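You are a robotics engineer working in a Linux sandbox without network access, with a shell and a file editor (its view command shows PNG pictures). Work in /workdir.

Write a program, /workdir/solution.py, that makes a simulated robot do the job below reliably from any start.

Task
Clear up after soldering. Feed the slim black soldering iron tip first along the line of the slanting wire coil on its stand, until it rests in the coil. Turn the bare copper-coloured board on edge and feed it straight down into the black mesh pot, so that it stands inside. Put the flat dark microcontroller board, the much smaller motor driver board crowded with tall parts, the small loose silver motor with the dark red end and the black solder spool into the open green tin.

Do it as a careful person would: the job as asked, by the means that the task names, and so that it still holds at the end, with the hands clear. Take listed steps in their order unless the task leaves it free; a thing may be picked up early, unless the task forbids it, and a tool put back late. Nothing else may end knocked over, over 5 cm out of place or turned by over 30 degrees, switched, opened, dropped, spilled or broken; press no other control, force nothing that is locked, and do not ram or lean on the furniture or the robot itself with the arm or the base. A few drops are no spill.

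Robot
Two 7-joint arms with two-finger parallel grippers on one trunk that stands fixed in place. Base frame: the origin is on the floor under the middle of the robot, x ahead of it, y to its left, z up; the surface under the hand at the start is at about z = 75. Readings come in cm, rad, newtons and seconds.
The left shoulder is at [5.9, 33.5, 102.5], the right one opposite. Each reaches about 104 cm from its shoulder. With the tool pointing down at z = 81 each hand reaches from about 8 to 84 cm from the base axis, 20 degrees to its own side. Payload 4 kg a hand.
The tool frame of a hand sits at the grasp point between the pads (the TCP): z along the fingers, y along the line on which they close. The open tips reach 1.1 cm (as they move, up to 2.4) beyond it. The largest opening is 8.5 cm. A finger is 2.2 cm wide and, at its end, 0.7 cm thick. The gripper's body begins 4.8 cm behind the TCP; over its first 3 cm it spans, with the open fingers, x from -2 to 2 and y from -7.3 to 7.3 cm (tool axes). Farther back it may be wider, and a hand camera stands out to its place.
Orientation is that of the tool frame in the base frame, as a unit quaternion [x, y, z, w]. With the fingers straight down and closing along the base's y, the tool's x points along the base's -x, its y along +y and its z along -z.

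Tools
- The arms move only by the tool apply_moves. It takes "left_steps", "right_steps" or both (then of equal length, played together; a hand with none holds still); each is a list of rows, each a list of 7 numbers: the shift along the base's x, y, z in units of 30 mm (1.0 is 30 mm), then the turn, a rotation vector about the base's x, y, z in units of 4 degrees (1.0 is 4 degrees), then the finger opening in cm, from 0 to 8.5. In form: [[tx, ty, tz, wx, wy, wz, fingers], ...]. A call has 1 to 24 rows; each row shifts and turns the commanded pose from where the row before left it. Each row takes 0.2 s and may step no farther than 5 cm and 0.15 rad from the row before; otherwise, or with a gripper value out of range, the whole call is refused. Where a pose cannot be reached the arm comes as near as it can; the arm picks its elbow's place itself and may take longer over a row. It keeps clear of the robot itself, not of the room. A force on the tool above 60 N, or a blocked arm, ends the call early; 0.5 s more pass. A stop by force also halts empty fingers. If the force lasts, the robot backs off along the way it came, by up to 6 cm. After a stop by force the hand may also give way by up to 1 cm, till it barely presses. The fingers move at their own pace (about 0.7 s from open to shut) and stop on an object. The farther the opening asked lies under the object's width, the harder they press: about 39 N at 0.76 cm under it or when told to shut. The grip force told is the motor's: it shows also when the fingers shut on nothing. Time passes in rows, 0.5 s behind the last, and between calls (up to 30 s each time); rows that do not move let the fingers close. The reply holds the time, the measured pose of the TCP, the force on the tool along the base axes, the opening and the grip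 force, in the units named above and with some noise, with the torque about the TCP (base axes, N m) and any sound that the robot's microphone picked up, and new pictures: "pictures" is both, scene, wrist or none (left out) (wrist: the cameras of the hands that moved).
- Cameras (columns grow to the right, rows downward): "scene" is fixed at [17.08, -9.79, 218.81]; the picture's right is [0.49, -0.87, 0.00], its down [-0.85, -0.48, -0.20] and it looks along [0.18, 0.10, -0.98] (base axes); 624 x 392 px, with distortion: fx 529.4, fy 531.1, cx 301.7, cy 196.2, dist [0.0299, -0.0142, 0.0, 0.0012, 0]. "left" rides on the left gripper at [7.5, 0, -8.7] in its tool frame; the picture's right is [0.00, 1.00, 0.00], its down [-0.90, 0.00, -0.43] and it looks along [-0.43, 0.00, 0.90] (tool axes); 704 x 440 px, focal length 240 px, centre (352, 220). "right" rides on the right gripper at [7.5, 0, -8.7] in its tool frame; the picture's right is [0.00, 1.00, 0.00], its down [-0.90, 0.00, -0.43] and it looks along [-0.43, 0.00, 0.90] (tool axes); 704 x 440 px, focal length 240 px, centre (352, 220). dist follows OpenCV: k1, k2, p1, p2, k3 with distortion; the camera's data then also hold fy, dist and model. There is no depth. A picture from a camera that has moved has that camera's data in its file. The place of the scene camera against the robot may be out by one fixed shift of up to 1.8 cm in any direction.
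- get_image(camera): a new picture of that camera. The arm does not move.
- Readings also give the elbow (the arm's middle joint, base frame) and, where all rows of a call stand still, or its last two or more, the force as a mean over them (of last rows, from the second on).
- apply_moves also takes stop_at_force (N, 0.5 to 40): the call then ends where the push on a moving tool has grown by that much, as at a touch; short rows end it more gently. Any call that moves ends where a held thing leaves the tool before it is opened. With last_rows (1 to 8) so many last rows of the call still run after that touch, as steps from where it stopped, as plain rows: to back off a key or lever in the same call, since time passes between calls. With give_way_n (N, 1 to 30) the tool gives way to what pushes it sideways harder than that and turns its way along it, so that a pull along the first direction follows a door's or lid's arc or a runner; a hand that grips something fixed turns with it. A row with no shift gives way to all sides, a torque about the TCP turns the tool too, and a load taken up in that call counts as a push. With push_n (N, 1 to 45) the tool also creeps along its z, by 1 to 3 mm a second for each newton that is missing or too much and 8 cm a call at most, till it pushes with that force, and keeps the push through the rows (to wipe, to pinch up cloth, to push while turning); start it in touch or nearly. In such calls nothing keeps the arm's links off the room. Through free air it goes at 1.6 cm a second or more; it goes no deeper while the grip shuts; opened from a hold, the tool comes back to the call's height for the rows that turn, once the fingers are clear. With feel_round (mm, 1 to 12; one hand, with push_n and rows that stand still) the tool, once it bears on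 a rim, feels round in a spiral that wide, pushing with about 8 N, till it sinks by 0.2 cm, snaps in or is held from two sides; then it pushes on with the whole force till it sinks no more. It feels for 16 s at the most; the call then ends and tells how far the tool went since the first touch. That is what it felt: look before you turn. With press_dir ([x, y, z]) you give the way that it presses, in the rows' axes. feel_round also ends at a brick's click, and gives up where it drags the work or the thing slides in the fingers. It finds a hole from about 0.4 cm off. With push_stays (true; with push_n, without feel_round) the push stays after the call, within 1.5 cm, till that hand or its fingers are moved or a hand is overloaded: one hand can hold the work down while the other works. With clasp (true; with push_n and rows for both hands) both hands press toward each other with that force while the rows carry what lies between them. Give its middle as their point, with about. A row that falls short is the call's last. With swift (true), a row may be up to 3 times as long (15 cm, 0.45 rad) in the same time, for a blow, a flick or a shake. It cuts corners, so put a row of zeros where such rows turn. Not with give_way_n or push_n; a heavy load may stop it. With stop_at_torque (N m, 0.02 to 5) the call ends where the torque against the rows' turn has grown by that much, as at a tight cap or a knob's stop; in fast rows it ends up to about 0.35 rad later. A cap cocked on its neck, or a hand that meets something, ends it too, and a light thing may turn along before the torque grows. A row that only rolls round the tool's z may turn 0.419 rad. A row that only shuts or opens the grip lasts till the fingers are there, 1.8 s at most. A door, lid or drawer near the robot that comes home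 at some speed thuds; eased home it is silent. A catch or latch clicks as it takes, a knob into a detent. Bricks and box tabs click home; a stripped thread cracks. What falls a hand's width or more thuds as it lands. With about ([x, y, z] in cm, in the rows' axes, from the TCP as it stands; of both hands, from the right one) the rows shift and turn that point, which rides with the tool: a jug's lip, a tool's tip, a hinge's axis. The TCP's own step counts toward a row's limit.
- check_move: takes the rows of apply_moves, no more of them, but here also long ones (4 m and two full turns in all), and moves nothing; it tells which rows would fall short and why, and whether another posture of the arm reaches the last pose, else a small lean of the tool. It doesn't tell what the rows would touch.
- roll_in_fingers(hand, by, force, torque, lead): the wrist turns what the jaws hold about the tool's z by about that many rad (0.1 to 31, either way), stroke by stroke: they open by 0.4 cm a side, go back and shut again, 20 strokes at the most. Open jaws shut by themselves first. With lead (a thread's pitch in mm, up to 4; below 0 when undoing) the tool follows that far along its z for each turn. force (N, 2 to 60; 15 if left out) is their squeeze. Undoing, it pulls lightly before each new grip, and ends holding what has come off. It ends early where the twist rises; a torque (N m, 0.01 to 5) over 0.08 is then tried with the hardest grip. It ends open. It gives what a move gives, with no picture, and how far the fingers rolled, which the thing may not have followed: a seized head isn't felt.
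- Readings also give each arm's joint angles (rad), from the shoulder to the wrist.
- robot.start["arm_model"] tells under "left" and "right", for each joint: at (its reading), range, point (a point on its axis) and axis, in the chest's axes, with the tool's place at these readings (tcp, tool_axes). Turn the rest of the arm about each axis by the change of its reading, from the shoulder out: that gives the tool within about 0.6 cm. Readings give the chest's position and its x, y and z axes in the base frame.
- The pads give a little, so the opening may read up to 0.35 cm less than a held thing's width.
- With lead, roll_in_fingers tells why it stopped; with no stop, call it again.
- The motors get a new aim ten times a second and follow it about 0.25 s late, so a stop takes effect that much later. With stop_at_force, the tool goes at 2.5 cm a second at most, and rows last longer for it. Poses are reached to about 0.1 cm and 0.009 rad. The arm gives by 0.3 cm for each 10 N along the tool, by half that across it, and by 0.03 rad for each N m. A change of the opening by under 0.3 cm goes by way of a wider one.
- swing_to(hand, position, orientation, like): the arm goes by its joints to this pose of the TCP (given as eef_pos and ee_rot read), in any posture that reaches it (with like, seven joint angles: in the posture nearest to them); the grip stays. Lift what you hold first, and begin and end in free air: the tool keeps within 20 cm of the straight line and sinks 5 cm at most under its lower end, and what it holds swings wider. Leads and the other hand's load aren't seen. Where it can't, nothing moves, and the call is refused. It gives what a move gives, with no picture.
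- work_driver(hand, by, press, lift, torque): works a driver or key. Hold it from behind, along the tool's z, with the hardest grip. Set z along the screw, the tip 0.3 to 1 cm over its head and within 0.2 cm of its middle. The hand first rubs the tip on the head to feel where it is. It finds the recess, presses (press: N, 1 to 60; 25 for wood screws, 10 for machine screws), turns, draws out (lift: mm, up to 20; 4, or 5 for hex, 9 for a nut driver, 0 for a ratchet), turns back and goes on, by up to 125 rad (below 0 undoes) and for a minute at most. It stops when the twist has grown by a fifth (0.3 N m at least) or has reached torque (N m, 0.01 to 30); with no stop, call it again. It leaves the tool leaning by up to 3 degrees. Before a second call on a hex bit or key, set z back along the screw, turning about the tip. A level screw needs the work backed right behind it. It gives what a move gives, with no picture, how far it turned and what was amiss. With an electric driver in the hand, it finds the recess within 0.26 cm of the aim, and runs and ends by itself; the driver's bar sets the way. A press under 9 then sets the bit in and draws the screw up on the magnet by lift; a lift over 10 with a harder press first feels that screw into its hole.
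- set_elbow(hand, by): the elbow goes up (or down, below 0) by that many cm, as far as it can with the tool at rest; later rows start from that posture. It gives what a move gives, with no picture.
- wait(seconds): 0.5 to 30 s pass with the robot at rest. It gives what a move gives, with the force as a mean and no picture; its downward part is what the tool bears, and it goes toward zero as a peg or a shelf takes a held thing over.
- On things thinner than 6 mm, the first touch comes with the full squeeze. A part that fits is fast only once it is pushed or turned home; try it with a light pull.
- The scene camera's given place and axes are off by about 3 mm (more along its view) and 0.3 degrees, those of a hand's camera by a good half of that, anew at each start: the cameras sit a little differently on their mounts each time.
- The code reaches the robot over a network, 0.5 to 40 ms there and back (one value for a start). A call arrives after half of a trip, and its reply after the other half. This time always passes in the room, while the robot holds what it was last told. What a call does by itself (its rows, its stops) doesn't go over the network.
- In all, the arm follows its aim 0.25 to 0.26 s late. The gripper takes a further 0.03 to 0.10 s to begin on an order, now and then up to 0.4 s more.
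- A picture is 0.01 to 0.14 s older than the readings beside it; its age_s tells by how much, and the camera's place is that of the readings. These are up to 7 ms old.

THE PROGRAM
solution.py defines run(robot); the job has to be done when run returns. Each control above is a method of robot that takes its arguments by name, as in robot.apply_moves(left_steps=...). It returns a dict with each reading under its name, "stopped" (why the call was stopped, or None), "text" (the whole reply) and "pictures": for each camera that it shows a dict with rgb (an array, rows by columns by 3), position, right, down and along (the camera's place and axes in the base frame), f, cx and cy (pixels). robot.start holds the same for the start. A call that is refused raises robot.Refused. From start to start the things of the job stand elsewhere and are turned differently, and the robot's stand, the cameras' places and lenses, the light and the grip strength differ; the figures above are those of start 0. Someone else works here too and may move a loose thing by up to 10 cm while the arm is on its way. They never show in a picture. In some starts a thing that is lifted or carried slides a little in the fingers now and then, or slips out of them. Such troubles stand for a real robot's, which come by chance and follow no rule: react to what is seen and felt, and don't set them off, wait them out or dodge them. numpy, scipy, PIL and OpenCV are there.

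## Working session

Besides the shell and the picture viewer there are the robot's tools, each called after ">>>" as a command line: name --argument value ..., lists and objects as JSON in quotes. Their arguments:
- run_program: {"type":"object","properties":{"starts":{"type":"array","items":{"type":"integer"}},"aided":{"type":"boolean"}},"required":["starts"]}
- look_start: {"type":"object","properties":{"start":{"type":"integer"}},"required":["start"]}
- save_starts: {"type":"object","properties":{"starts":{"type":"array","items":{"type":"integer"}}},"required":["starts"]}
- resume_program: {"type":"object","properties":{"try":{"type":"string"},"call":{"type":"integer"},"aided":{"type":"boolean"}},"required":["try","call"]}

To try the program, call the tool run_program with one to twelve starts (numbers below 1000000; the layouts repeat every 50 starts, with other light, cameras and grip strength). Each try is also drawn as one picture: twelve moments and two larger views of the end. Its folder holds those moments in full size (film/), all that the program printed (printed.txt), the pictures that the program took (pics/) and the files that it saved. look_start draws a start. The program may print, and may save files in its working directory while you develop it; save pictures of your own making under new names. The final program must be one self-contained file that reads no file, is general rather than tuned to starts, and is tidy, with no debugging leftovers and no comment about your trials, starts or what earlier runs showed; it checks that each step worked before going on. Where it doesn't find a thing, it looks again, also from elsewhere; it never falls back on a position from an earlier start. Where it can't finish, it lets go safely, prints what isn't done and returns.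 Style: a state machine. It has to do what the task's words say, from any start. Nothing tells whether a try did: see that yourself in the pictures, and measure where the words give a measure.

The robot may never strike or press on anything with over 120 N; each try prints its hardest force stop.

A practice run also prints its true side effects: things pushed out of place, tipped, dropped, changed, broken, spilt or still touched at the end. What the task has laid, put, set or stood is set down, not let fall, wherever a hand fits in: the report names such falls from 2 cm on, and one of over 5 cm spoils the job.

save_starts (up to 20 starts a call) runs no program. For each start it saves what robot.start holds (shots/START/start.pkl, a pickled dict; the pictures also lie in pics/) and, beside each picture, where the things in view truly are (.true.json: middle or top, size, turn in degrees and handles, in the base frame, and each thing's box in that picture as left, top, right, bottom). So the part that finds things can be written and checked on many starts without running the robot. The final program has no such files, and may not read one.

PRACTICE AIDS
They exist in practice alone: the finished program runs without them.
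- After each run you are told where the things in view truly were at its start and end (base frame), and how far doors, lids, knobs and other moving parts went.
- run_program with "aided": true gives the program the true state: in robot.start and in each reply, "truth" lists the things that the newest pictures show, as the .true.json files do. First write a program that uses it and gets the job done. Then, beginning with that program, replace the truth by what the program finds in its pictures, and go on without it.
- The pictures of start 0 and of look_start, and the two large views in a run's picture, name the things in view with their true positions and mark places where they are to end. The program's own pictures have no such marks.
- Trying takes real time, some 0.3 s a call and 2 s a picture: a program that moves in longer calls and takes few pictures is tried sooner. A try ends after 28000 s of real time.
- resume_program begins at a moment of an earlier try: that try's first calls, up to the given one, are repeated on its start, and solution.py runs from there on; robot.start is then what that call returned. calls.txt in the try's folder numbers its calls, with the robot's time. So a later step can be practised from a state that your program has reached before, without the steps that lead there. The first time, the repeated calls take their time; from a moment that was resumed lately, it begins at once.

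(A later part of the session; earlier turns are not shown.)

>>> run_program --starts '[450,453,456,462,467,470,473,478,484,488]' --aided true

```text
start 450: the program ran to its end; ended at 529 s after 397 calls; force stops 0; side effects: none; picture: runs/053_start450/film.png
truly, at the start (base frame, cm): cordless soldering iron middle [38.8, -8.8, 75.6], turned -90.0 degrees; iron stand coil top [57.0, -6.0, 76.2], turned -90.0 degrees; copper perfboard middle [50.0, -6.9, 75.1], turned -171.0 degrees; pen pot top [56.5, -43.3, 75.4], turned 31.0 degrees; microcontroller board middle [40.2, -16.8, 75.7], turned 108.0 degrees; battery tin top [50.0, 22.0, 75.4], turned -90.0 degrees; motor driver board middle [65.6, 15.9, 76.4], turned 176.0 degrees; small brushed motor middle [38.8, 19.0, 76.2], turned 21.0 degrees; solder spool middle [37.3, 36.8, 76.7], turned 97.0 degrees; battery tin middle [50.0, 22.0, 77.5], turned -90.0 degrees; transmitter power switch middle [74.6, 13.9, 81.0], slid to 0.0 (shut 0.0, open 0.8); earphone splitter middle [66.6, 32.4, 75.3], turned 165.0 degrees; round data plug middle [74.2, 8.2, 77.1], turned -14.0 degrees; clockwise propeller middle [84.1, 33.4, 98.0], turned -90.0 degrees; iron stand middle [57.0, -8.0, 78.2], turned -90.0 degrees; iron power switch middle [35.8, -8.0, 75.3], slid to 0.0 (shut 0.0, open 0.6)
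truly, at the end (base frame, cm): cordless soldering iron middle [57.0, -9.0, 81.1], turned 18.0 degrees; iron stand coil top [57.0, -5.3, 76.2], turned -90.0 degrees; copper perfboard middle [56.6, -45.1, 78.7], turned -179.0 degrees; pen pot top [56.5, -43.3, 75.4], turned 31.0 degrees; microcontroller board middle [49.9, 18.3, 76.1], turned 0.0 degrees; battery tin top [50.0, 22.0, 75.4], turned -90.0 degrees; motor driver board middle [53.5, 23.5, 76.8], turned 169.0 degrees; small brushed motor middle [46.3, 23.7, 76.5], turned 180.0 degrees; solder spool middle [50.2, 27.3, 77.1], turned -4.0 degrees; pen pot middle [56.5, -43.3, 79.9], turned 31.0 degrees; battery tin middle [50.0, 22.0, 77.5], turned -90.0 degrees; iron power switch middle [56.2, -11.1, 83.2], slid to 0.0 (shut 0.0, open 0.6); bench brush middle [70.0, -46.0, 76.4], turned -80.0 degrees
truly, parts that move: transmitter power switch slides from 0 (shut) to 8 (open) mm: 0 at the start, 0 to 0 on the way, 0 at the end; iron power switch slides from 0 (shut) to 6 (open) mm: 0 at the start, 0 to 0 on the way, 0 at the end; pitch stick turns from 0 (shut) to 24 (open) degrees: 0 at the start, 0 to 0 on the way, 0 at the end; front left motor turns from 0 (shut) to 360 (open) degrees: 0 at the start, 0 to 0 on the way, 0 at the end; front right motor turns from 0 (shut) to 360 (open) degrees: -0 at the start, -0 to -0 on the way, -0 at the end; roll gimbal turns from 0 (shut) to 24 (open) degrees: -0 at the start, -0 to -0 on the way, -0 at the end; sprung minus contact slides from 0 (shut) to 5 (open) mm: -0 at the start, -0 to -0 on the way, -0 at the end; kitchen scale tare button slides from 0 (shut) to 2 (open) mm: -0 at the start, -0 to -0 on the way, -0 at the end
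setbacks {'board': 2, 'controller': 1, 'driver': 1} done 6 cpu 56

start 453: the program ran to its end; ended at 461 s after 346 calls; force stops 0; side effects: none; picture: runs/053_start453/film.png
truly, at the start (base frame, cm): cordless soldering iron middle [43.8, -3.8, 75.6], turned -90.0 degrees; iron stand coil top [62.0, -1.0, 76.2], turned -90.0 degrees; copper perfboard middle [60.7, -15.5, 75.1], turned -29.0 degrees; pen pot top [57.4, -51.8, 75.4], turned -91.0 degrees; microcontroller board middle [50.9, 10.8, 75.7], turned -136.0 degrees; battery tin top [50.4, 26.8, 75.4], turned -22.0 degrees; motor driver board middle [69.1, 20.5, 76.4], turned -77.0 degrees; small brushed motor middle [44.5, 53.4, 76.2], turned 104.0 degrees; solder spool middle [42.4, 46.3, 76.7], turned -88.0 degrees; iron stand middle [62.0, -3.0, 78.2], turned -90.0 degrees; battery tin middle [50.4, 26.8, 77.5], turned -22.0 degrees; data cable middle [72.6, -11.2, 75.3]; anticlockwise propeller middle [68.9, 63.5, 98.0], turned -90.0 degrees; usb plug middle [77.3, -6.2, 75.4], turned 17.0 degrees; front left motor middle [68.9, 63.5, 94.8], turned to 0.0 degrees (shut 0.0, open 360.0)
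truly, at the end (base frame, cm): cordless soldering iron middle [61.9, -3.9, 81.1], turned 16.0 degrees; iron stand coil top [61.9, -0.2, 76.2], turned -89.0 degrees; copper perfboard middle [57.4, -53.5, 78.6], turned -178.0 degrees; pen pot top [57.4, -51.8, 75.4], turned -91.0 degrees; microcontroller board middle [53.8, 25.0, 76.1], turned -111.0 degrees; battery tin top [50.4, 26.8, 75.4], turned -22.0 degrees; motor driver board middle [51.1, 30.7, 76.8], turned -21.0 degrees; small brushed motor middle [46.9, 23.7, 76.5], turned 158.0 degrees; solder spool middle [45.5, 28.6, 77.1], turned -112.0 degrees; pen pot middle [57.4, -51.8, 79.9], turned -91.0 degrees; battery tin middle [50.4, 26.8, 77.5], turned -22.0 degrees; anticlockwise propeller middle [68.9, 63.5, 98.0], turned -90.0 degrees; front left motor middle [68.9, 63.5, 94.8], turned to 0.0 degrees (shut 0.0, open 360.0)
truly, parts that move: front left motor turns from 0 (shut) to 360 (open) degrees: 0 at the start, 0 to 0 on the way, 0 at the end; pitch stick turns from 0 (shut) to 24 (open) degrees: 0 at the start, 0 to 0 on the way, 0 at the end; front right motor turns from 0 (shut) to 360 (open) degrees: -0 at the start, -0 to -0 on the way, -0 at the end; transmitter power switch slides from 0 (shut) to 8 (open) mm: 0 at the start, 0 to 0 on the way, 0 at the end; roll trim slider slides from -8 (shut) to 8 (open) mm: -0 at the start, -0 to -0 on the way, -0 at the end; kitchen scale tare button slides from 0 (shut) to 2 (open) mm: -0 at the start, -0 to -0 on the way, -0 at the end; sprung minus contact slides from 0 (shut) to 5 (open) mm: -0 at the start, -0 to -0 on the way, -0 at the end; roll gimbal turns from 0 (shut) to 24 (open) degrees: -0 at the start, -0 to -0 on the way, -0 at the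 end
setbacks {} done 6 cpu 46

start 456: the program ran to its end; ended at 598 s after 438 calls; force stops 0; side effects: none; picture: runs/053_start456/film.png
truly, at the start (base frame, cm): cordless soldering iron middle [43.8, -3.8, 75.6], turned -90.0 degrees; iron stand coil top [62.0, -1.0, 76.2], turned -90.0 degrees; copper perfboard middle [43.7, -22.3, 75.1], turned 108.0 degrees; pen pot top [55.3, -32.0, 75.4], turned 54.0 degrees; microcontroller board middle [62.9, 26.9, 75.7], turned 109.0 degrees; battery tin top [48.4, 41.6, 75.4], turned 6.0 degrees; motor driver board middle [43.4, 1.6, 76.4], turned -25.0 degrees; small brushed motor middle [44.6, 30.0, 76.2], turned -69.0 degrees; solder spool middle [47.4, 56.1, 76.7], turned 34.0 degrees; battery tin middle [48.4, 41.6, 77.5], turned 6.0 degrees; iron stand middle [62.0, -3.0, 78.2], turned -90.0 degrees; anticlockwise propeller middle [68.9, 63.5, 98.0], turned -90.0 degrees; front left motor middle [68.9, 63.5, 94.8], turned to 0.0 degrees (shut 0.0, open 360.0); pen pot middle [55.3, -32.0, 79.9], turned 54.0 degrees; clockwise propeller middle [89.1, 38.4, 98.0], turned -90.0 degrees; front right motor middle [89.1, 38.4, 94.8], turned to -0.0 degrees (shut 0.0, open 360.0)
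truly, at the end (base frame, cm): cordless soldering iron middle [62.0, -3.9, 81.1], turned 18.0 degrees; iron stand coil top [62.0, -0.2, 76.2], turned -90.0 degrees; copper perfboard middle [55.4, -33.8, 78.7], turned 0.0 degrees; pen pot top [55.3, -32.0, 75.4], turned 54.0 degrees; microcontroller board middle [44.7, 41.2, 76.1], turned 96.0 degrees; battery tin top [48.4, 41.6, 75.4], turned 6.0 degrees; motor driver board middle [48.8, 46.0, 76.8], turned 9.0 degrees; small brushed motor middle [50.3, 38.8, 76.5], turned 8.0 degrees; solder spool middle [53.7, 42.3, 77.1], turned -17.0 degrees; battery tin middle [48.4, 41.6, 77.5], turned 6.0 degrees; pen pot middle [55.3, -32.0, 79.9], turned 54.0 degrees; anticlockwise propeller middle [68.9, 63.5, 98.0], turned -90.0 degrees; front left motor middle [68.9, 63.5, 94.8], turned to 0.0 degrees (shut 0.0, open 360.0)
truly, parts that move: front left motor turns from 0 (shut) to 360 (open) degrees: 0 at the start, 0 to 0 on the way, 0 at the end; front right motor turns from 0 (shut) to 360 (open) degrees: -0 at the start, -0 to -0 on the way, -0 at the end; pitch stick turns from 0 (shut) to 24 (open) degrees: 0 at the start, 0 to 0 on the way, 0 at the end; transmitter power switch slides from 0 (shut) to 8 (open) mm: 0 at the start, 0 to 0 on the way, 0 at the end; roll trim slider slides from -8 (shut) to 8 (open) mm: -0 at the start, -0 to -0 on the way, -0 at the end; yaw trim slider slides from -8 (shut) to 8 (open) mm: -0 at the start, -0 to -0 on the way, -0 at the end; kitchen scale tare button slides from 0 (shut) to 2 (open) mm: -0 at the start, -0 to -0 on the way, -0 at the end; sprung minus contact slides from 0 (shut) to 5 (open) mm: -0 at the start, -0 to -0 on the way, -0 at the end
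setbacks {'board': 3, 'driver': 1, 'spool': 1} done 6 cpu 54

start 462: the program ran to its end; ended at 499 s after 362 calls; force stops 0; side effects: none; picture: runs/053_start462/film.png
truly, at the start (base frame, cm): cordless soldering iron middle [38.8, -13.8, 75.6], turned -90.0 degrees; iron stand coil top [57.0, -11.0, 76.2], turned -90.0 degrees; copper perfboard middle [54.9, -30.1, 75.1], turned 21.0 degrees; pen pot top [55.8, -46.9, 75.4], turned 176.0 degrees; microcontroller board middle [38.3, 1.9, 75.7], turned 156.0 degrees; battery tin top [44.5, 18.0, 75.4], turned -138.0 degrees; motor driver board middle [59.2, 6.0, 76.4], turned 160.0 degrees; small brushed motor middle [51.4, 48.0, 76.2], turned 162.0 degrees; solder spool middle [52.8, 34.0, 76.7], turned -154.0 degrees; battery tin middle [44.5, 18.0, 77.5], turned -138.0 degrees; iron stand middle [57.0, -13.0, 78.2], turned -90.0 degrees; pen pot middle [55.8, -46.9, 79.9], turned 176.0 degrees; data cable middle [67.6, -21.2, 75.3]; usb plug middle [72.3, -16.2, 75.4], turned 17.0 degrees; earphone splitter middle [66.6, 27.4, 75.3], turned 165.0 degrees; anticlockwise propeller middle [63.9, 53.5, 98.0], turned -90.0 degrees
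truly, at the end (base frame, cm): cordless soldering iron middle [56.8, -13.8, 81.1], turned 16.0 degrees; iron stand coil top [56.9, -10.1, 76.2], turned -91.0 degrees; copper perfboard middle [55.8, -48.7, 78.7], turned 0.0 degrees; pen pot top [55.8, -46.9, 75.4], turned 176.0 degrees; microcontroller board middle [41.5, 15.9, 76.1], turned -47.0 degrees; battery tin top [44.5, 18.0, 75.4], turned -138.0 degrees; motor driver board middle [47.7, 15.5, 76.8], turned -134.0 degrees; small brushed motor middle [43.5, 21.5, 76.5], turned 178.0 degrees; solder spool middle [48.3, 21.4, 77.1], turned -109.0 degrees; anticlockwise propeller middle [63.9, 53.5, 98.0], turned -90.0 degrees; front left motor middle [63.9, 53.5, 94.8], turned to 0.0 degrees (shut 0.0, open 360.0); pen pot middle [55.8, -46.9, 79.9], turned 176.0 degrees; iron power switch middle [56.0, -15.9, 83.3], slid to 0.0 (shut 0.0, open 0.6); battery tin middle [44.5, 18.0, 77.5], turned -138.0 degrees; bench brush middle [70.0, -51.0, 76.4], turned -80.0 degrees
truly, parts that move: front left motor turns from 0 (shut) to 360 (open) degrees: 0 at the start, 0 to 0 on the way, 0 at the end; front right motor turns from 0 (shut) to 360 (open) degrees: -0 at the start, -0 to -0 on the way, -0 at the end; roll gimbal turns from 0 (shut) to 24 (open) degrees: -0 at the start, -0 to -0 on the way, -0 at the end; transmitter power switch slides from 0 (shut) to 8 (open) mm: 0 at the start, 0 to 0 on the way, 0 at the end; roll trim slider slides from -8 (shut) to 8 (open) mm: -0 at the start, -0 to -0 on the way, -0 at the end; pitch stick turns from 0 (shut) to 24 (open) degrees: 0 at the start, 0 to 0 on the way, 0 at the end; kitchen scale tare button slides from 0 (shut) to 2 (open) mm: -0 at the start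, -0 to -0 on the way, -0 at the end; sprung minus contact slides from 0 (shut) to 5 (open) mm: -0 at the start, -0 to -0 on the way, -0 at the end
setbacks {} done 6 cpu 51

start 467: the program ran to its end; ended at 505 s after 355 calls; force stops 0; side effects: none; picture: runs/053_start467/film.png
truly, at the start (base frame, cm): cordless soldering iron middle [43.8, -3.8, 75.6], turned -90.0 degrees; iron stand coil top [62.0, -1.0, 76.2], turned -90.0 degrees; copper perfboard middle [59.7, -13.6, 75.1], turned 135.0 degrees; pen pot top [45.7, -32.7, 75.4], turned -37.0 degrees; microcontroller board middle [49.6, -10.5, 75.7], turned 17.0 degrees; battery tin top [51.1, 24.9, 75.4], turned -173.0 degrees; motor driver board middle [53.4, -1.6, 76.4], turned 109.0 degrees; small brushed motor middle [69.2, 29.0, 76.2], turned -77.0 degrees; solder spool middle [45.9, 56.7, 76.7], turned 171.0 degrees; battery tin middle [51.1, 24.9, 77.5], turned -173.0 degrees; pen pot middle [45.7, -32.7, 79.9], turned -37.0 degrees; iron stand middle [62.0, -3.0, 78.2], turned -90.0 degrees; earphone splitter middle [71.6, 37.4, 75.3], turned 165.0 degrees; data cable middle [72.6, -11.2, 75.3]; anticlockwise propeller middle [68.9, 63.5, 98.0], turned -90.0 degrees; round data plug middle [79.2, 13.2, 77.1], turned -14.0 degrees
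truly, at the end (base frame, cm): cordless soldering iron middle [62.1, -3.7, 81.1], turned 17.0 degrees; iron stand coil top [62.1, 0.0, 76.2], turned -90.0 degrees; copper perfboard middle [45.8, -34.4, 78.6], turned 1.0 degrees; pen pot top [45.7, -32.7, 75.4], turned -37.0 degrees; microcontroller board middle [47.2, 24.3, 76.1], turned 97.0 degrees; battery tin top [51.1, 24.9, 75.4], turned -173.0 degrees; motor driver board middle [52.7, 20.7, 76.8], turned 9.0 degrees; small brushed motor middle [52.3, 29.0, 76.5], turned -173.0 degrees; solder spool middle [56.3, 25.5, 77.1], turned 136.0 degrees; pen pot middle [45.7, -32.7, 79.9], turned -37.0 degrees; battery tin middle [51.1, 24.9, 77.5], turned -173.0 degrees; anticlockwise propeller middle [68.9, 63.5, 98.0], turned -90.0 degrees; front left motor middle [68.9, 63.5, 94.8], turned to 0.0 degrees (shut 0.0, open 360.0); earphone splitter middle [71.6, 37.4, 75.3], turned 165.0 degrees
truly, parts that move: front left motor turns from 0 (shut) to 360 (open) degrees: 0 at the start, 0 to 0 on the way, 0 at the end; transmitter power switch slides from 0 (shut) to 8 (open) mm: 0 at the start, 0 to 0 on the way, 0 at the end; roll trim slider slides from -8 (shut) to 8 (open) mm: -0 at the start, -0 to -0 on the way, -0 at the end; yaw trim slider slides from -8 (shut) to 8 (open) mm: -0 at the start, -0 to -0 on the way, -0 at the end; pitch stick turns from 0 (shut) to 24 (open) degrees: 0 at the start, 0 to 0 on the way, 0 at the end; kitchen scale tare button slides from 0 (shut) to 2 (open) mm: -0 at the start, -0 to -0 on the way, -0 at the end; sprung minus contact slides from 0 (shut) to 5 (open) mm: -0 at the start, -0 to -0 on the way, -0 at the end; iron power switch slides from 0 (shut) to 6 (open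) mm: 0 at the start, 0 to 0 on the way, 0 at the end
setbacks {} done 6 cpu 44

start 470: the program ran to its end; ended at 772 s after 662 calls; force stops 0; side effects: none; picture: runs/053_start470/film.png
truly, at the start (base frame, cm): cordless soldering iron middle [48.8, -13.8, 75.6], turned -90.0 degrees; iron stand coil top [67.0, -11.0, 76.2], turned -90.0 degrees; copper perfboard middle [65.3, -41.7, 75.1], turned 125.0 degrees; pen pot top [61.6, -52.4, 75.4], turned 5.0 degrees; microcontroller board middle [48.8, -5.0, 75.7], turned -9.0 degrees; battery tin top [57.0, 14.6, 75.4], turned -4.0 degrees; motor driver board middle [60.0, -6.0, 76.4], turned 60.0 degrees; small brushed motor middle [65.6, 31.9, 76.2], turned 79.0 degrees; solder spool middle [59.5, 39.7, 76.7], turned 105.0 degrees; iron stand middle [67.0, -13.0, 78.2], turned -90.0 degrees; battery tin middle [57.0, 14.6, 77.5], turned -4.0 degrees; data cable middle [77.6, -21.2, 75.3]; pen pot middle [61.6, -52.4, 79.9], turned 5.0 degrees
truly, at the end (base frame, cm): cordless soldering iron middle [67.0, -13.9, 81.1], turned 18.0 degrees; iron stand coil top [67.0, -10.2, 76.2], turned -89.0 degrees; copper perfboard middle [69.6, -44.7, 75.1], turned -109.0 degrees; pen pot top [61.6, -52.4, 75.4], turned 5.0 degrees; microcontroller board middle [61.2, 14.4, 76.1], turned 86.0 degrees; battery tin top [57.0, 14.6, 75.4], turned -4.0 degrees; motor driver board middle [55.9, 10.4, 76.8], turned -2.0 degrees; small brushed motor middle [54.5, 18.4, 76.5], turned -4.0 degrees; solder spool middle [51.4, 14.9, 77.1], turned 93.0 degrees; pen pot middle [61.6, -52.4, 79.9], turned 5.0 degrees; anticlockwise propeller middle [73.9, 53.5, 98.0], turned -90.0 degrees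; iron power switch middle [66.2, -16.0, 83.2], slid to 0.0 (shut 0.0, open 0.6); battery tin middle [57.0, 14.6, 77.5], turned -4.0 degrees
truly, parts that move: transmitter power switch slides from 0 (shut) to 8 (open) mm: 0 at the start, 0 to 0 on the way, 0 at the end; front left motor turns from 0 (shut) to 360 (open) degrees: 0 at the start, 0 to 0 on the way, 0 at the end; roll trim slider slides from -8 (shut) to 8 (open) mm: -0 at the start, -0 to -0 on the way, -0 at the end; pitch stick turns from 0 (shut) to 24 (open) degrees: 0 at the start, 0 to 0 on the way, 0 at the end; sprung minus contact slides from 0 (shut) to 5 (open) mm: -0 at the start, -0 to -0 on the way, -0 at the end; roll gimbal turns from 0 (shut) to 24 (open) degrees: -0 at the start, -0 to -0 on the way, -0 at the end; iron power switch slides from 0 (shut) to 6 (open) mm: 0 at the start, 0 to 0 on the way, 0 at the end; test button slides from 0 (shut) to 3 (open) mm: -0 at the start, -0 to -0 on the way, -0 at the end
setbacks {'board': 11, 'spool': 1} done 5 cpu 55

start 473: the program ran to its end; ended at 622 s after 468 calls; force stops 0; side effects: none; picture: runs/053_start473/film.png
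truly, at the start (base frame, cm): cordless soldering iron middle [43.8, -8.8, 75.6], turned -90.0 degrees; iron stand coil top [62.0, -6.0, 76.2], turned -90.0 degrees; copper perfboard middle [44.3, -17.4, 75.1], turned 63.0 degrees; pen pot top [45.9, -42.5, 75.4], turned -76.0 degrees; microcontroller board middle [52.8, 1.4, 75.7], turned 175.0 degrees; battery tin top [51.6, 23.5, 75.4], turned -19.0 degrees; motor driver board middle [54.8, -11.5, 76.4], turned -67.0 degrees; small brushed motor middle [45.5, 36.9, 76.2], turned 75.0 degrees; solder spool middle [49.7, 47.4, 76.7], turned -58.0 degrees; iron stand middle [62.0, -8.0, 78.2], turned -90.0 degrees; data cable middle [72.6, -16.2, 75.3]; battery tin middle [51.6, 23.5, 77.5], turned -19.0 degrees; pen pot middle [45.9, -42.5, 79.9], turned -76.0 degrees; usb plug middle [77.3, -11.2, 75.4], turned 17.0 degrees; round data plug middle [79.2, 8.2, 77.1], turned -14.0 degrees
truly, at the end (base frame, cm): cordless soldering iron middle [62.0, -8.8, 81.1], turned 16.0 degrees; iron stand coil top [62.0, -5.0, 76.2], turned -90.0 degrees; copper perfboard middle [45.9, -44.0, 78.5], turned 0.0 degrees; pen pot top [45.9, -42.5, 75.4], turned -76.0 degrees; microcontroller board middle [55.6, 22.5, 76.1], turned -109.0 degrees; battery tin top [51.6, 23.5, 75.4], turned -19.0 degrees; motor driver board middle [49.5, 19.8, 76.8], turned 162.0 degrees; small brushed motor middle [50.9, 27.7, 76.5], turned 116.0 degrees; solder spool middle [46.5, 25.4, 77.1], turned -156.0 degrees; pen pot middle [45.9, -42.5, 79.9], turned -76.0 degrees; anticlockwise propeller middle [68.9, 58.5, 98.0], turned -90.0 degrees; battery tin middle [51.6, 23.5, 77.5], turned -19.0 degrees; iron power switch middle [61.2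, -10.9, 83.2], slid to 0.0 (shut 0.0, open 0.6)
truly, parts that move: front left motor turns from 0 (shut) to 360 (open) degrees: 0 at the start, 0 to 0 on the way, 0 at the end; front right motor turns from 0 (shut) to 360 (open) degrees: -0 at the start, -0 to -0 on the way, -0 at the end; transmitter power switch slides from 0 (shut) to 8 (open) mm: 0 at the start, 0 to 0 on the way, 0 at the end; roll trim slider slides from -8 (shut) to 8 (open) mm: -0 at the start, -0 to -0 on the way, -0 at the end; pitch stick turns from 0 (shut) to 24 (open) degrees: 0 at the start, 0 to 0 on the way, 0 at the end; kitchen scale tare button slides from 0 (shut) to 2 (open) mm: -0 at the start, -0 to -0 on the way, -0 at the end; sprung minus contact slides from 0 (shut) to 5 (open) mm: -0 at the start, -0 to -0 on the way, -0 at the end; iron power switch slides from 0 (shut) to 6 (open) mm: 0 at the start, 0 to 0 on the way, 0 at the end
setbacks {'board': 3, 'controller': 2} done 6 cpu 57

start 478: the program ran to its end; ended at 440 s after 329 calls; force stops 0; side effects: none; picture: runs/053_start478/film.png
truly, at the start (base frame, cm): cordless soldering iron middle [43.8, -8.8, 75.6], turned -90.0 degrees; iron stand coil top [62.0, -6.0, 76.2], turned -90.0 degrees; copper perfboard middle [43.0, -18.2, 75.1], turned 137.0 degrees; pen pot top [53.0, -31.3, 75.4], turned -42.0 degrees; microcontroller board middle [50.3, 7.7, 75.7], turned 98.0 degrees; battery tin top [47.8, 22.7, 75.4], turned 98.0 degrees; motor driver board middle [63.4, 18.6, 76.4], turned 16.0 degrees; small brushed motor middle [66.5, 25.0, 76.2], turned 74.0 degrees; solder spool middle [47.9, 44.9, 76.7], turned -28.0 degrees; battery tin middle [47.8, 22.7, 77.5],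 turned 98.0 degrees; pen pot middle [53.0, -31.3, 79.9], turned -42.0 degrees; iron stand middle [62.0, -8.0, 78.2], turned -90.0 degrees
truly, at the end (base frame, cm): cordless soldering iron middle [62.0, -8.8, 81.1], turned 17.0 degrees; iron stand coil top [62.0, -5.1, 76.2], turned -90.0 degrees; copper perfboard middle [53.0, -33.1, 78.6], turned -179.0 degrees; pen pot top [53.0, -31.3, 75.4], turned -42.0 degrees; microcontroller board middle [48.1, 18.9, 76.1], turned 8.0 degrees; battery tin top [47.8, 22.7, 75.4], turned 98.0 degrees; motor driver board middle [51.7, 24.1, 76.8], turned 97.0 degrees; small brushed motor middle [43.4, 25.2, 76.5], turned 97.0 degrees; solder spool middle [47.1, 28.4, 77.1], turned -108.0 degrees; pen pot middle [53.0, -31.3, 79.9], turned -42.0 degrees; anticlockwise propeller middle [68.9, 58.5, 98.0], turned -90.0 degrees; front left motor middle [68.9, 58.5, 94.8], turned to 0.0 degrees (shut 0.0, open 360.0); battery tin middle [47.8, 22.7, 77.5], turned 98.0 degrees; iron power switch middle [61.2, -10.9, 83.3], slid to 0.0 (shut 0.0, open 0.6); earphone splitter middle [71.6, 32.4, 75.3], turned 165.0 degrees
truly, parts that move: front left motor turns from 0 (shut) to 360 (open) degrees: 0 at the start, 0 to 0 on the way, 0 at the end; transmitter power switch slides from 0 (shut) to 8 (open) mm: 0 at the start, 0 to 0 on the way, 0 at the end; roll trim slider slides from -8 (shut) to 8 (open) mm: -0 at the start, -0 to -0 on the way, -0 at the end; pitch stick turns from 0 (shut) to 24 (open) degrees: 0 at the start, 0 to 0 on the way, 0 at the end; roll gimbal turns from 0 (shut) to 24 (open) degrees: -0 at the start, -0 to -0 on the way, -0 at the end; kitchen scale tare button slides from 0 (shut) to 2 (open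) mm: -0 at the start, -0 to -0 on the way, -0 at the end; sprung minus contact slides from 0 (shut) to 5 (open) mm: -0 at the start, -0 to -0 on the way, -0 at the end; iron power switch slides from 0 (shut) to 6 (open) mm: 0 at the start, 0 to 0 on the way, 0 at the end
setbacks {} done 6 cpu 44

start 484: the program ran to its end; ended at 484 s after 352 calls; force stops 0; side effects: none; picture: runs/053_start484/film.png
truly, at the start (base frame, cm): cordless soldering iron middle [43.8, -13.8, 75.6], turned -90.0 degrees; iron stand coil top [62.0, -11.0, 76.2], turned -90.0 degrees; copper perfboard middle [47.0, -41.6, 75.1], turned -49.0 degrees; pen pot top [61.3, -45.7, 75.4], turned -30.0 degrees; microcontroller board middle [52.3, -0.6, 75.7], turned -58.0 degrees; battery tin top [46.6, 21.2, 75.4], turned 171.0 degrees; motor driver board middle [65.0, -22.5, 76.4], turned -93.0 degrees; small brushed motor middle [56.0, 37.2, 76.2], turned -128.0 degrees; solder spool middle [60.1, 44.8, 76.7], turned 38.0 degrees; battery tin middle [46.6, 21.2, 77.5], turned 171.0 degrees; iron stand middle [62.0, -13.0, 78.2], turned -90.0 degrees; transmitter power switch middle [79.6, 8.9, 81.0], slid to 0.0 (shut 0.0, open 0.8); earphone splitter middle [71.6, 27.4, 75.3], turned 165.0 degrees
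truly, at the end (base frame, cm): cordless soldering iron middle [62.1, -14.2, 81.1], turned 18.0 degrees; iron stand coil top [62.1, -10.5, 76.2], turned -90.0 degrees; copper perfboard middle [61.3, -47.5, 78.6], turned 0.0 degrees; microcontroller board middle [51.0, 20.5, 76.1], turned -98.0 degrees; battery tin top [46.6, 21.2, 75.4], turned 171.0 degrees; motor driver board middle [46.2, 24.7, 76.8], turned -109.0 degrees; small brushed motor middle [43.6, 18.2, 76.5], turned 171.0 degrees; solder spool middle [41.6, 22.9, 77.1], turned 98.0 degrees; anticlockwise propeller middle [68.9, 53.5, 98.0], turned -90.0 degrees; front left motor middle [68.9, 53.5, 94.8], turned to 0.0 degrees (shut 0.0, open 360.0); pen pot middle [61.3, -45.7, 79.9], turned -30.0 degrees; battery tin middle [46.6, 21.2, 77.5], turned 171.0 degrees; iron power switch middle [61.3, -16.3, 83.2], slid to 0.0 (shut 0.0, open 0.6)
truly, parts that move: transmitter power switch slides from 0 (shut) to 8 (open) mm: 0 at the start, 0 to 0 on the way, 0 at the end; front left motor turns from 0 (shut) to 360 (open) degrees: 0 at the start, 0 to 0 on the way, 0 at the end; yaw trim slider slides from -8 (shut) to 8 (open) mm: -0 at the start, -0 to -0 on the way, -0 at the end; roll trim slider slides from -8 (shut) to 8 (open) mm: -0 at the start, -0 to -0 on the way, -0 at the end; pitch stick turns from 0 (shut) to 24 (open) degrees: 0 at the start, 0 to 0 on the way, 0 at the end; kitchen scale tare button slides from 0 (shut) to 2 (open) mm: -0 at the start, -0 to -0 on the way, -0 at the end; sprung minus contact slides from 0 (shut) to 5 (open) mm: -0 at the start, -0 to -0 on the way, -0 at the end; iron power switch slides from 0 (shut) to 6 (open) mm: 0 at the start, 0 to 0 on the way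, 0 at the end
setbacks {} done 6 cpu 44

start 488: the program ran to its end; ended at 477 s after 341 calls; force stops 0; side effects: none; picture: runs/053_start488/film.png
truly, at the start (base frame, cm): cordless soldering iron middle [48.8, -8.8, 75.6], turned -90.0 degrees; iron stand coil top [67.0, -6.0, 76.2], turned -90.0 degrees; copper perfboard middle [51.7, -23.5, 75.1], turned 54.0 degrees; pen pot top [51.2, -43.2, 75.4], turned -58.0 degrees; microcontroller board middle [59.9, 2.1, 75.7], turned 103.0 degrees; battery tin top [52.2, 20.7, 75.4], turned 169.0 degrees; motor driver board middle [61.8, -6.9, 76.4], turned -101.0 degrees; small brushed motor middle [49.4, 43.4, 76.2], turned 138.0 degrees; solder spool middle [77.2, 20.6, 76.7], turned 47.0 degrees; battery tin middle [52.2, 20.7, 77.5], turned 169.0 degrees; pen pot middle [51.2, -43.2, 79.9], turned -58.0 degrees; iron stand middle [67.0, -8.0, 78.2], turned -90.0 degrees; data cable middle [77.6, -16.2, 75.3]; usb plug middle [82.3, -11.2, 75.4], turned 17.0 degrees
truly, at the end (base frame, cm): cordless soldering iron middle [66.7, -9.2, 81.1], turned 20.0 degrees; iron stand coil top [66.7, -5.5, 76.2], turned -90.0 degrees; copper perfboard middle [51.2, -45.0, 78.6], turned 0.0 degrees; pen pot top [51.2, -43.2, 75.4], turned -58.0 degrees; microcontroller board middle [56.4, 20.0, 76.1], turned 79.0 degrees; battery tin top [52.2, 20.7, 75.4], turned 169.0 degrees; motor driver board middle [50.6, 16.6, 76.8], turned 167.0 degrees; small brushed motor middle [50.3, 24.4, 76.5], turned 168.0 degrees; solder spool middle [46.9, 20.9, 77.1], turned 65.0 degrees; pen pot middle [51.2, -43.2, 79.9], turned -58.0 degrees; battery tin middle [52.2, 20.7, 77.5], turned 169.0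 degrees; front left motor middle [73.9, 58.5, 94.8], turned to 0.0 degrees (shut 0.0, open 360.0)
truly, parts that move: front left motor turns from 0 (shut) to 360 (open) degrees: 0 at the start, 0 to 0 on the way, 0 at the end; front right motor turns from 0 (shut) to 360 (open) degrees: -0 at the start, -0 to -0 on the way, -0 at the end; transmitter power switch slides from 0 (shut) to 8 (open) mm: 0 at the start, 0 to 0 on the way, 0 at the end; roll trim slider slides from -8 (shut) to 8 (open) mm: -0 at the start, -0 to -0 on the way, -0 at the end; pitch stick turns from 0 (shut) to 24 (open) degrees: 0 at the start, 0 to 0 on the way, 0 at the end; sprung minus contact slides from 0 (shut) to 5 (open) mm: -0 at the start, -0 to -0 on the way, -0 at the end; kitchen scale tare button slides from 0 (shut) to 2 (open) mm: -0 at the start, -0 to -0 on the way, -0 at the end; iron power switch slides from 0 (shut) to 6 (open) mm: 0 at the start, 0 to 0 on the way, 0 at the end
setbacks {'driver': 1} done 6 cpu 48
```

```bash
cd /workdir; grep -v "fingers\|  spot\|survey " runs/053_start470/log.txt | sed -n 14,110p | cut -c1-170
```

```text
   mount left [0.22 0.21 0.01] [ 0.03  0.08 -0.02]
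[100] take_iron iron/iron t=118.2 cpu=27
   [109] spot r2.5 v3 stand#3 0.89 seen 0.99 [ 67.08 -12.96  75.  ] -89 err [0.08 0.04] 0.8
   [112] spot r2.5 v1 iron#4 0.74 seen 0.97 [ 48.69 -13.75  75.  ] 0 err [-0.11  0.05] 0.0
   [115] spot r2.5 v1 iron#4 0.71 seen 0.95 [ 48.67 -13.76  75.  ] -0 err [-0.13  0.04] -0.1
   [121] HELD iron off [0.1  0.03 0.07] 0.1 w 1.16 z 79.0
[121] aim_iron iron/iron t=141.2 cpu=28
   [126] shift coil [-0.05  0.18] 0.6
[126] feed_iron iron/iron t=151.7 cpu=28
   TRUTH iron stand [67.1, -12.9, 78.2] -> [67.0, -12.3, 78.2] -89.0 0
   [128] 159.5 left stopped in row 22 (left hand): the force on the tool changed p[67.02, -15.18, 84.99] F[0.3, -0.2, 0.8] w1.16
   [130] 166.1 left stopped in row 4 (left hand): the force on the tool changed  p[67.06, -12.93, 82.99] F[-0.9, 0.6, -0.4] w1.16
[130] leave_iron iron/iron t=166.1 cpu=28
   [136] spot r12 v1 stand#3 0.81 seen 0.97 [ 67.06 -12.06  75.  ] -88 err [0.06 0.14] 0.6
   [136] shift handle [-0.2  -0.22] 0.74
[136] move_aside board/board t=176.9 cpu=29
   [141] spot r2.5 v1 board#1 0.98 seen 0.97 [ 65.31 -41.7   75.  ] 125 err [ 0.01 -0.  ] 0.1
   [144] spot r2.5 v1 board#1 0.98 seen 0.97 [ 65.31 -41.7   75.  ] 125 err [0.01 0.  ] 0.1
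   [150] 194.9 right stopped in row 9 (right hand): the force on the tool changed p[65.64, -42.14, 76.81] F[0.7, 0.8, 0.6] w7.32
   [153] HELD board off [0.05 0.   0.09] -0.3 w 6.56 z 78.6
   [155] HELD board off [1.06 2.58 4.33] -4.8 w 0.01 z 78.9
   [155] 202.9 right stopped in row 17 (right hand): the held thing left the tool p[59.6, -33.86, 80.92] F[-0.8, 0.4, 0.0] w0.01
[156] recover board/board t=204.1 cpu=29
[157] find_lost board/board t=206.0 cpu=29
   [170] spot r3 v2 board#1 0.98 seen 0.99 [ 60.99 -36.36  75.  ] 157 err [-0.01  0.04] 0.1
[170] move_aside board/board t=220.4 cpu=30
   [173] spot r2.5 v1 board#1 0.99 seen 0.94 [ 60.96 -36.38  75.  ] 157 err [-0.04  0.02] -0.1
   [176] spot r2.5 v1 board#1 0.99 seen 0.87 [ 60.98 -36.34  75.  ] 157 err [-0.02  0.06] 0.1
   [182] 233.0 right stopped in row 8 (right hand): the force on the tool changed p[60.87, -36.64, 77.23] F[0.2, -0.5, 0.7] w5.72
   [185] HELD board off [-0.04  0.01  0.  ] -0.1 w 4.94 z 78.7
   [190] 249.8 right stopped in row 9 (right hand): the force on the tool changed p[55.85, -29.96, 77.4] F[0.6, -0.6, 0.5] w4.94
   [195] spot r2.5 v1 board#1 0.99 seen 0.97 [ 55.94 -30.13  75.  ] 30 err [ 0.04 -0.03] 0.0
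[195] take_board board/board t=255.0 cpu=31
   [201] spot r2.5 v1 board#1 0.99 seen 0.97 [ 55.99 -30.1   75.  ] 30 err [ 0.09 -0.  ] 0.2
   [204] spot r2.5 v1 board#1 0.99 seen 0.97 [ 55.96 -30.08  75.  ] 30 err [0.06 0.02] 0.2
   [212] 276.8 left stopped in row 11 (left hand): the force on the tool changed p[56.13, -30.38, 77.22] F[0.2, 0.4, 0.6] w5.75
   [215] HELD board off [-0.01 -0.    0.03] -0.2 w 4.95 z 78.7
[215] hand_over board/board t=280.8 cpu=32
   [227] HELD board off [-0.    0.04 -0.08] -0.3 w 0.15 z 81.4
[228] feed_board board/board t=298.9 cpu=32
   [233] HELD board off [ 5.5  -4.15 15.6 ] 0 w 0.01 z 90.7
   [233] 309.4 right stopped in row 13 (right hand): the held thing left the tool p[64.23, -48.77, 95.29] F[0.3, -0.7, -0.4] w0.01
   [234] HELD board off [ 5.51 -3.87 15.62] 0 w 0.01 z 90.8
[234] recover board/board t=310.5 cpu=32
[234] find_lost board/board t=310.5 cpu=32
   [243] spot r2.5 v3 pot#2 0.61 seen 0.99 [ 61.63 -52.3   75.  ] -1 err [0.03 0.1 ] -0.1
   [243] lean False False
   [256] spot r3 v2 board#1 0.30 seen 0.99 [ 69.65 -44.74  75.  ] 70 err [ 0.05 -0.04] -0.8
   [332] spot r3 v2 board#1 0.26 seen 0.99 [ 69.66 -44.75  75.  ] 70 err [ 0.06 -0.05] -0.8
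board: the board is not to be found
[332] recover board/board t=400.8 cpu=36
   [382] Q right [-1.8 -0.8 -1.7  1.2 -0.8  1.5 -0.1] [50.85, -0.54, 105.64]
   [388] Q right [-2.2 -0.5 -1.7  1.6 -0.6  1.3  0.6] [50.86, -32.31, 105.67]
   [390] Q right [-2.6 -0.5 -1.8  1.6 -0.7  1.3  0.9] [50.71, -43.5, 105.92]
   [392] Q right [-2.9 -0.5 -1.9  1.5 -0.7  1.4  1.1] [50.98, -53.03, 105.57]
   [396] Q right [-2.5 -0.6 -1.8  1.5 -0.8  1.2  0.7] [60.2, -37.83, 108.09]
   [400] Q right [-2.1 -0.7 -1.7  1.3 -0.8  1.3  0.2] [60.05, -15.99, 108.23]
   [406] SWING clock: 468.9
left_eef_pos: [39.96, 42.05, 106.13]
left_ee_rot: [1.0, -0.002, 0.001, 0.003]
left_cont [0.541, 0.459, -0.112, 0.963, 0.054, 1.723, -0.628]
   [412] spot r3 v2 board#1 0.29 seen 0.99 [ 69.66 -44.76  75.  ] 70 err [ 0.06 -0.06] -0.8
board: the board is not to be found
[412] recover board/board t=477.3 cpu=38
   [417] Q left [-1.7  0.3 -1.5  1.8  0.3  1.1  0.2] [39.55, 48.82, 105.96]
   [429] Q left [-2.1 -0.4 -2.3  1.5 -0.3  1.2 -0.2] [50.98, 10.6, 105.83]
   [433] Q left [-2.5 -0.3 -2.2  1.7 -0.3  1.1  0.3] [50.7, 32.29, 105.68]
   [437] Q left [-2.9 -0.5 -2.   1.5 -0.6  1.3  1. ] [50.65, 52.97, 105.58]
   [441] Q left [-2.6 -0.5 -2.   1.4 -0.7  1.2  0.6] [60.29, 38.13, 108.2]
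   [445] Q left [-2.1 -0.6 -1.9  1.3 -0.6  1.2  0.2] [60.47, 16.19, 108.19]
   [451] SWING clock: 516.1
left_eef_pos: [46.93, 4.87, 113.99]
left_ee_rot: [1.0, 0.003, 0.002, 0.0]
left_contact_ [0.553, 0.459, -0.091, 0.965, 0.042, 1.717, -0.634]
   [492] spot r3 v2 board#1 0.28 seen 0.99 [ 69.66 -44.74  75.  ] 70 err [ 0.06 -0.04] -0.9
board: the board is not to be found
[492] recover board/board t=552.8 cpu=40
[493] take_part controller/controller t=555.1 cpu=40
   [498] spot r2.5 v1 controller#5 0.45 seen 0.97 [48.79 -4.86 75.  ] -9 err [-0.01  0.14] -0.0
   [501] spot r2.5 v1 controller#5 0.50 seen 0.96 [48.74 -5.   75.  ] -9 err [-0.06  0.  ] -0.2
   [508] HELD controller off [-0.04 -0.04 -0.18] -0.0 w 5.61 z 79.1
[508] place_part controller/controller t=574.4 cpu=41
   [512] in_place tin True
   [514] 588.2 left stopped in row 8 (left hand): the force on the tool changed  p[60.99, 14.43, 77.5] F[-0.2, 0.8, 0.2] w5.61
[516] check_part controller/controller t=592.3 cpu=42
   [519] spot r2.5 v1 tin#0 0.91 seen 0.95 [56.97 14.79 75.  ] 176 err [-0.03  0.19] -0.1
   [519] spot r3.5 v1 controller#5 0.59 seen 0.97 [61.27 14.49 75.4 ] 85 err [0.07 0.09] -1.0
[519] take_part driver/driver t=593.8 cpu=42
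   [522] spot r2.5 v1 driver#6 0.03 seen 0.97 [59.46 -3.48 75.  ] -64 err [-2.44 11.42] -123.6
   [522] spot r14 v1 driver#6 0.65 seen 0.97 [ 61.88 -14.95  75.  ] 60 err [-0.02 -0.05] 0.1
   [529] spot r2.5 v2 driver#6 0.71 seen 0.99 [ 61.94 -14.89  75.  ] 58 err [0.04 0.01] -2.2
   [532] spot r2.5 v1 driver#6 0.71 seen 0.97 [ 61.9  -14.92  75.  ] 59 err [ 0.   -0.02] -1.2
   [535] spot r2.5 v1 driver#6 0.74 seen 0.97 [ 61.91 -14.94  75.  ] 58 err [ 0.01 -0.04] -2.2
   [544] HELD driver off [ 0.   -0.03 -0.03] -0.3 w 4.3 z 78.9
[544] place_part driver/driver t=622.0 cpu=44
   [548] in_place tin True
   [550] 634.0 left stopped in row 9 (left hand): the force on the tool changed  p[55.96, 10.98, 78.14] F[0.3, -1.0, 0.8] w4.3
```

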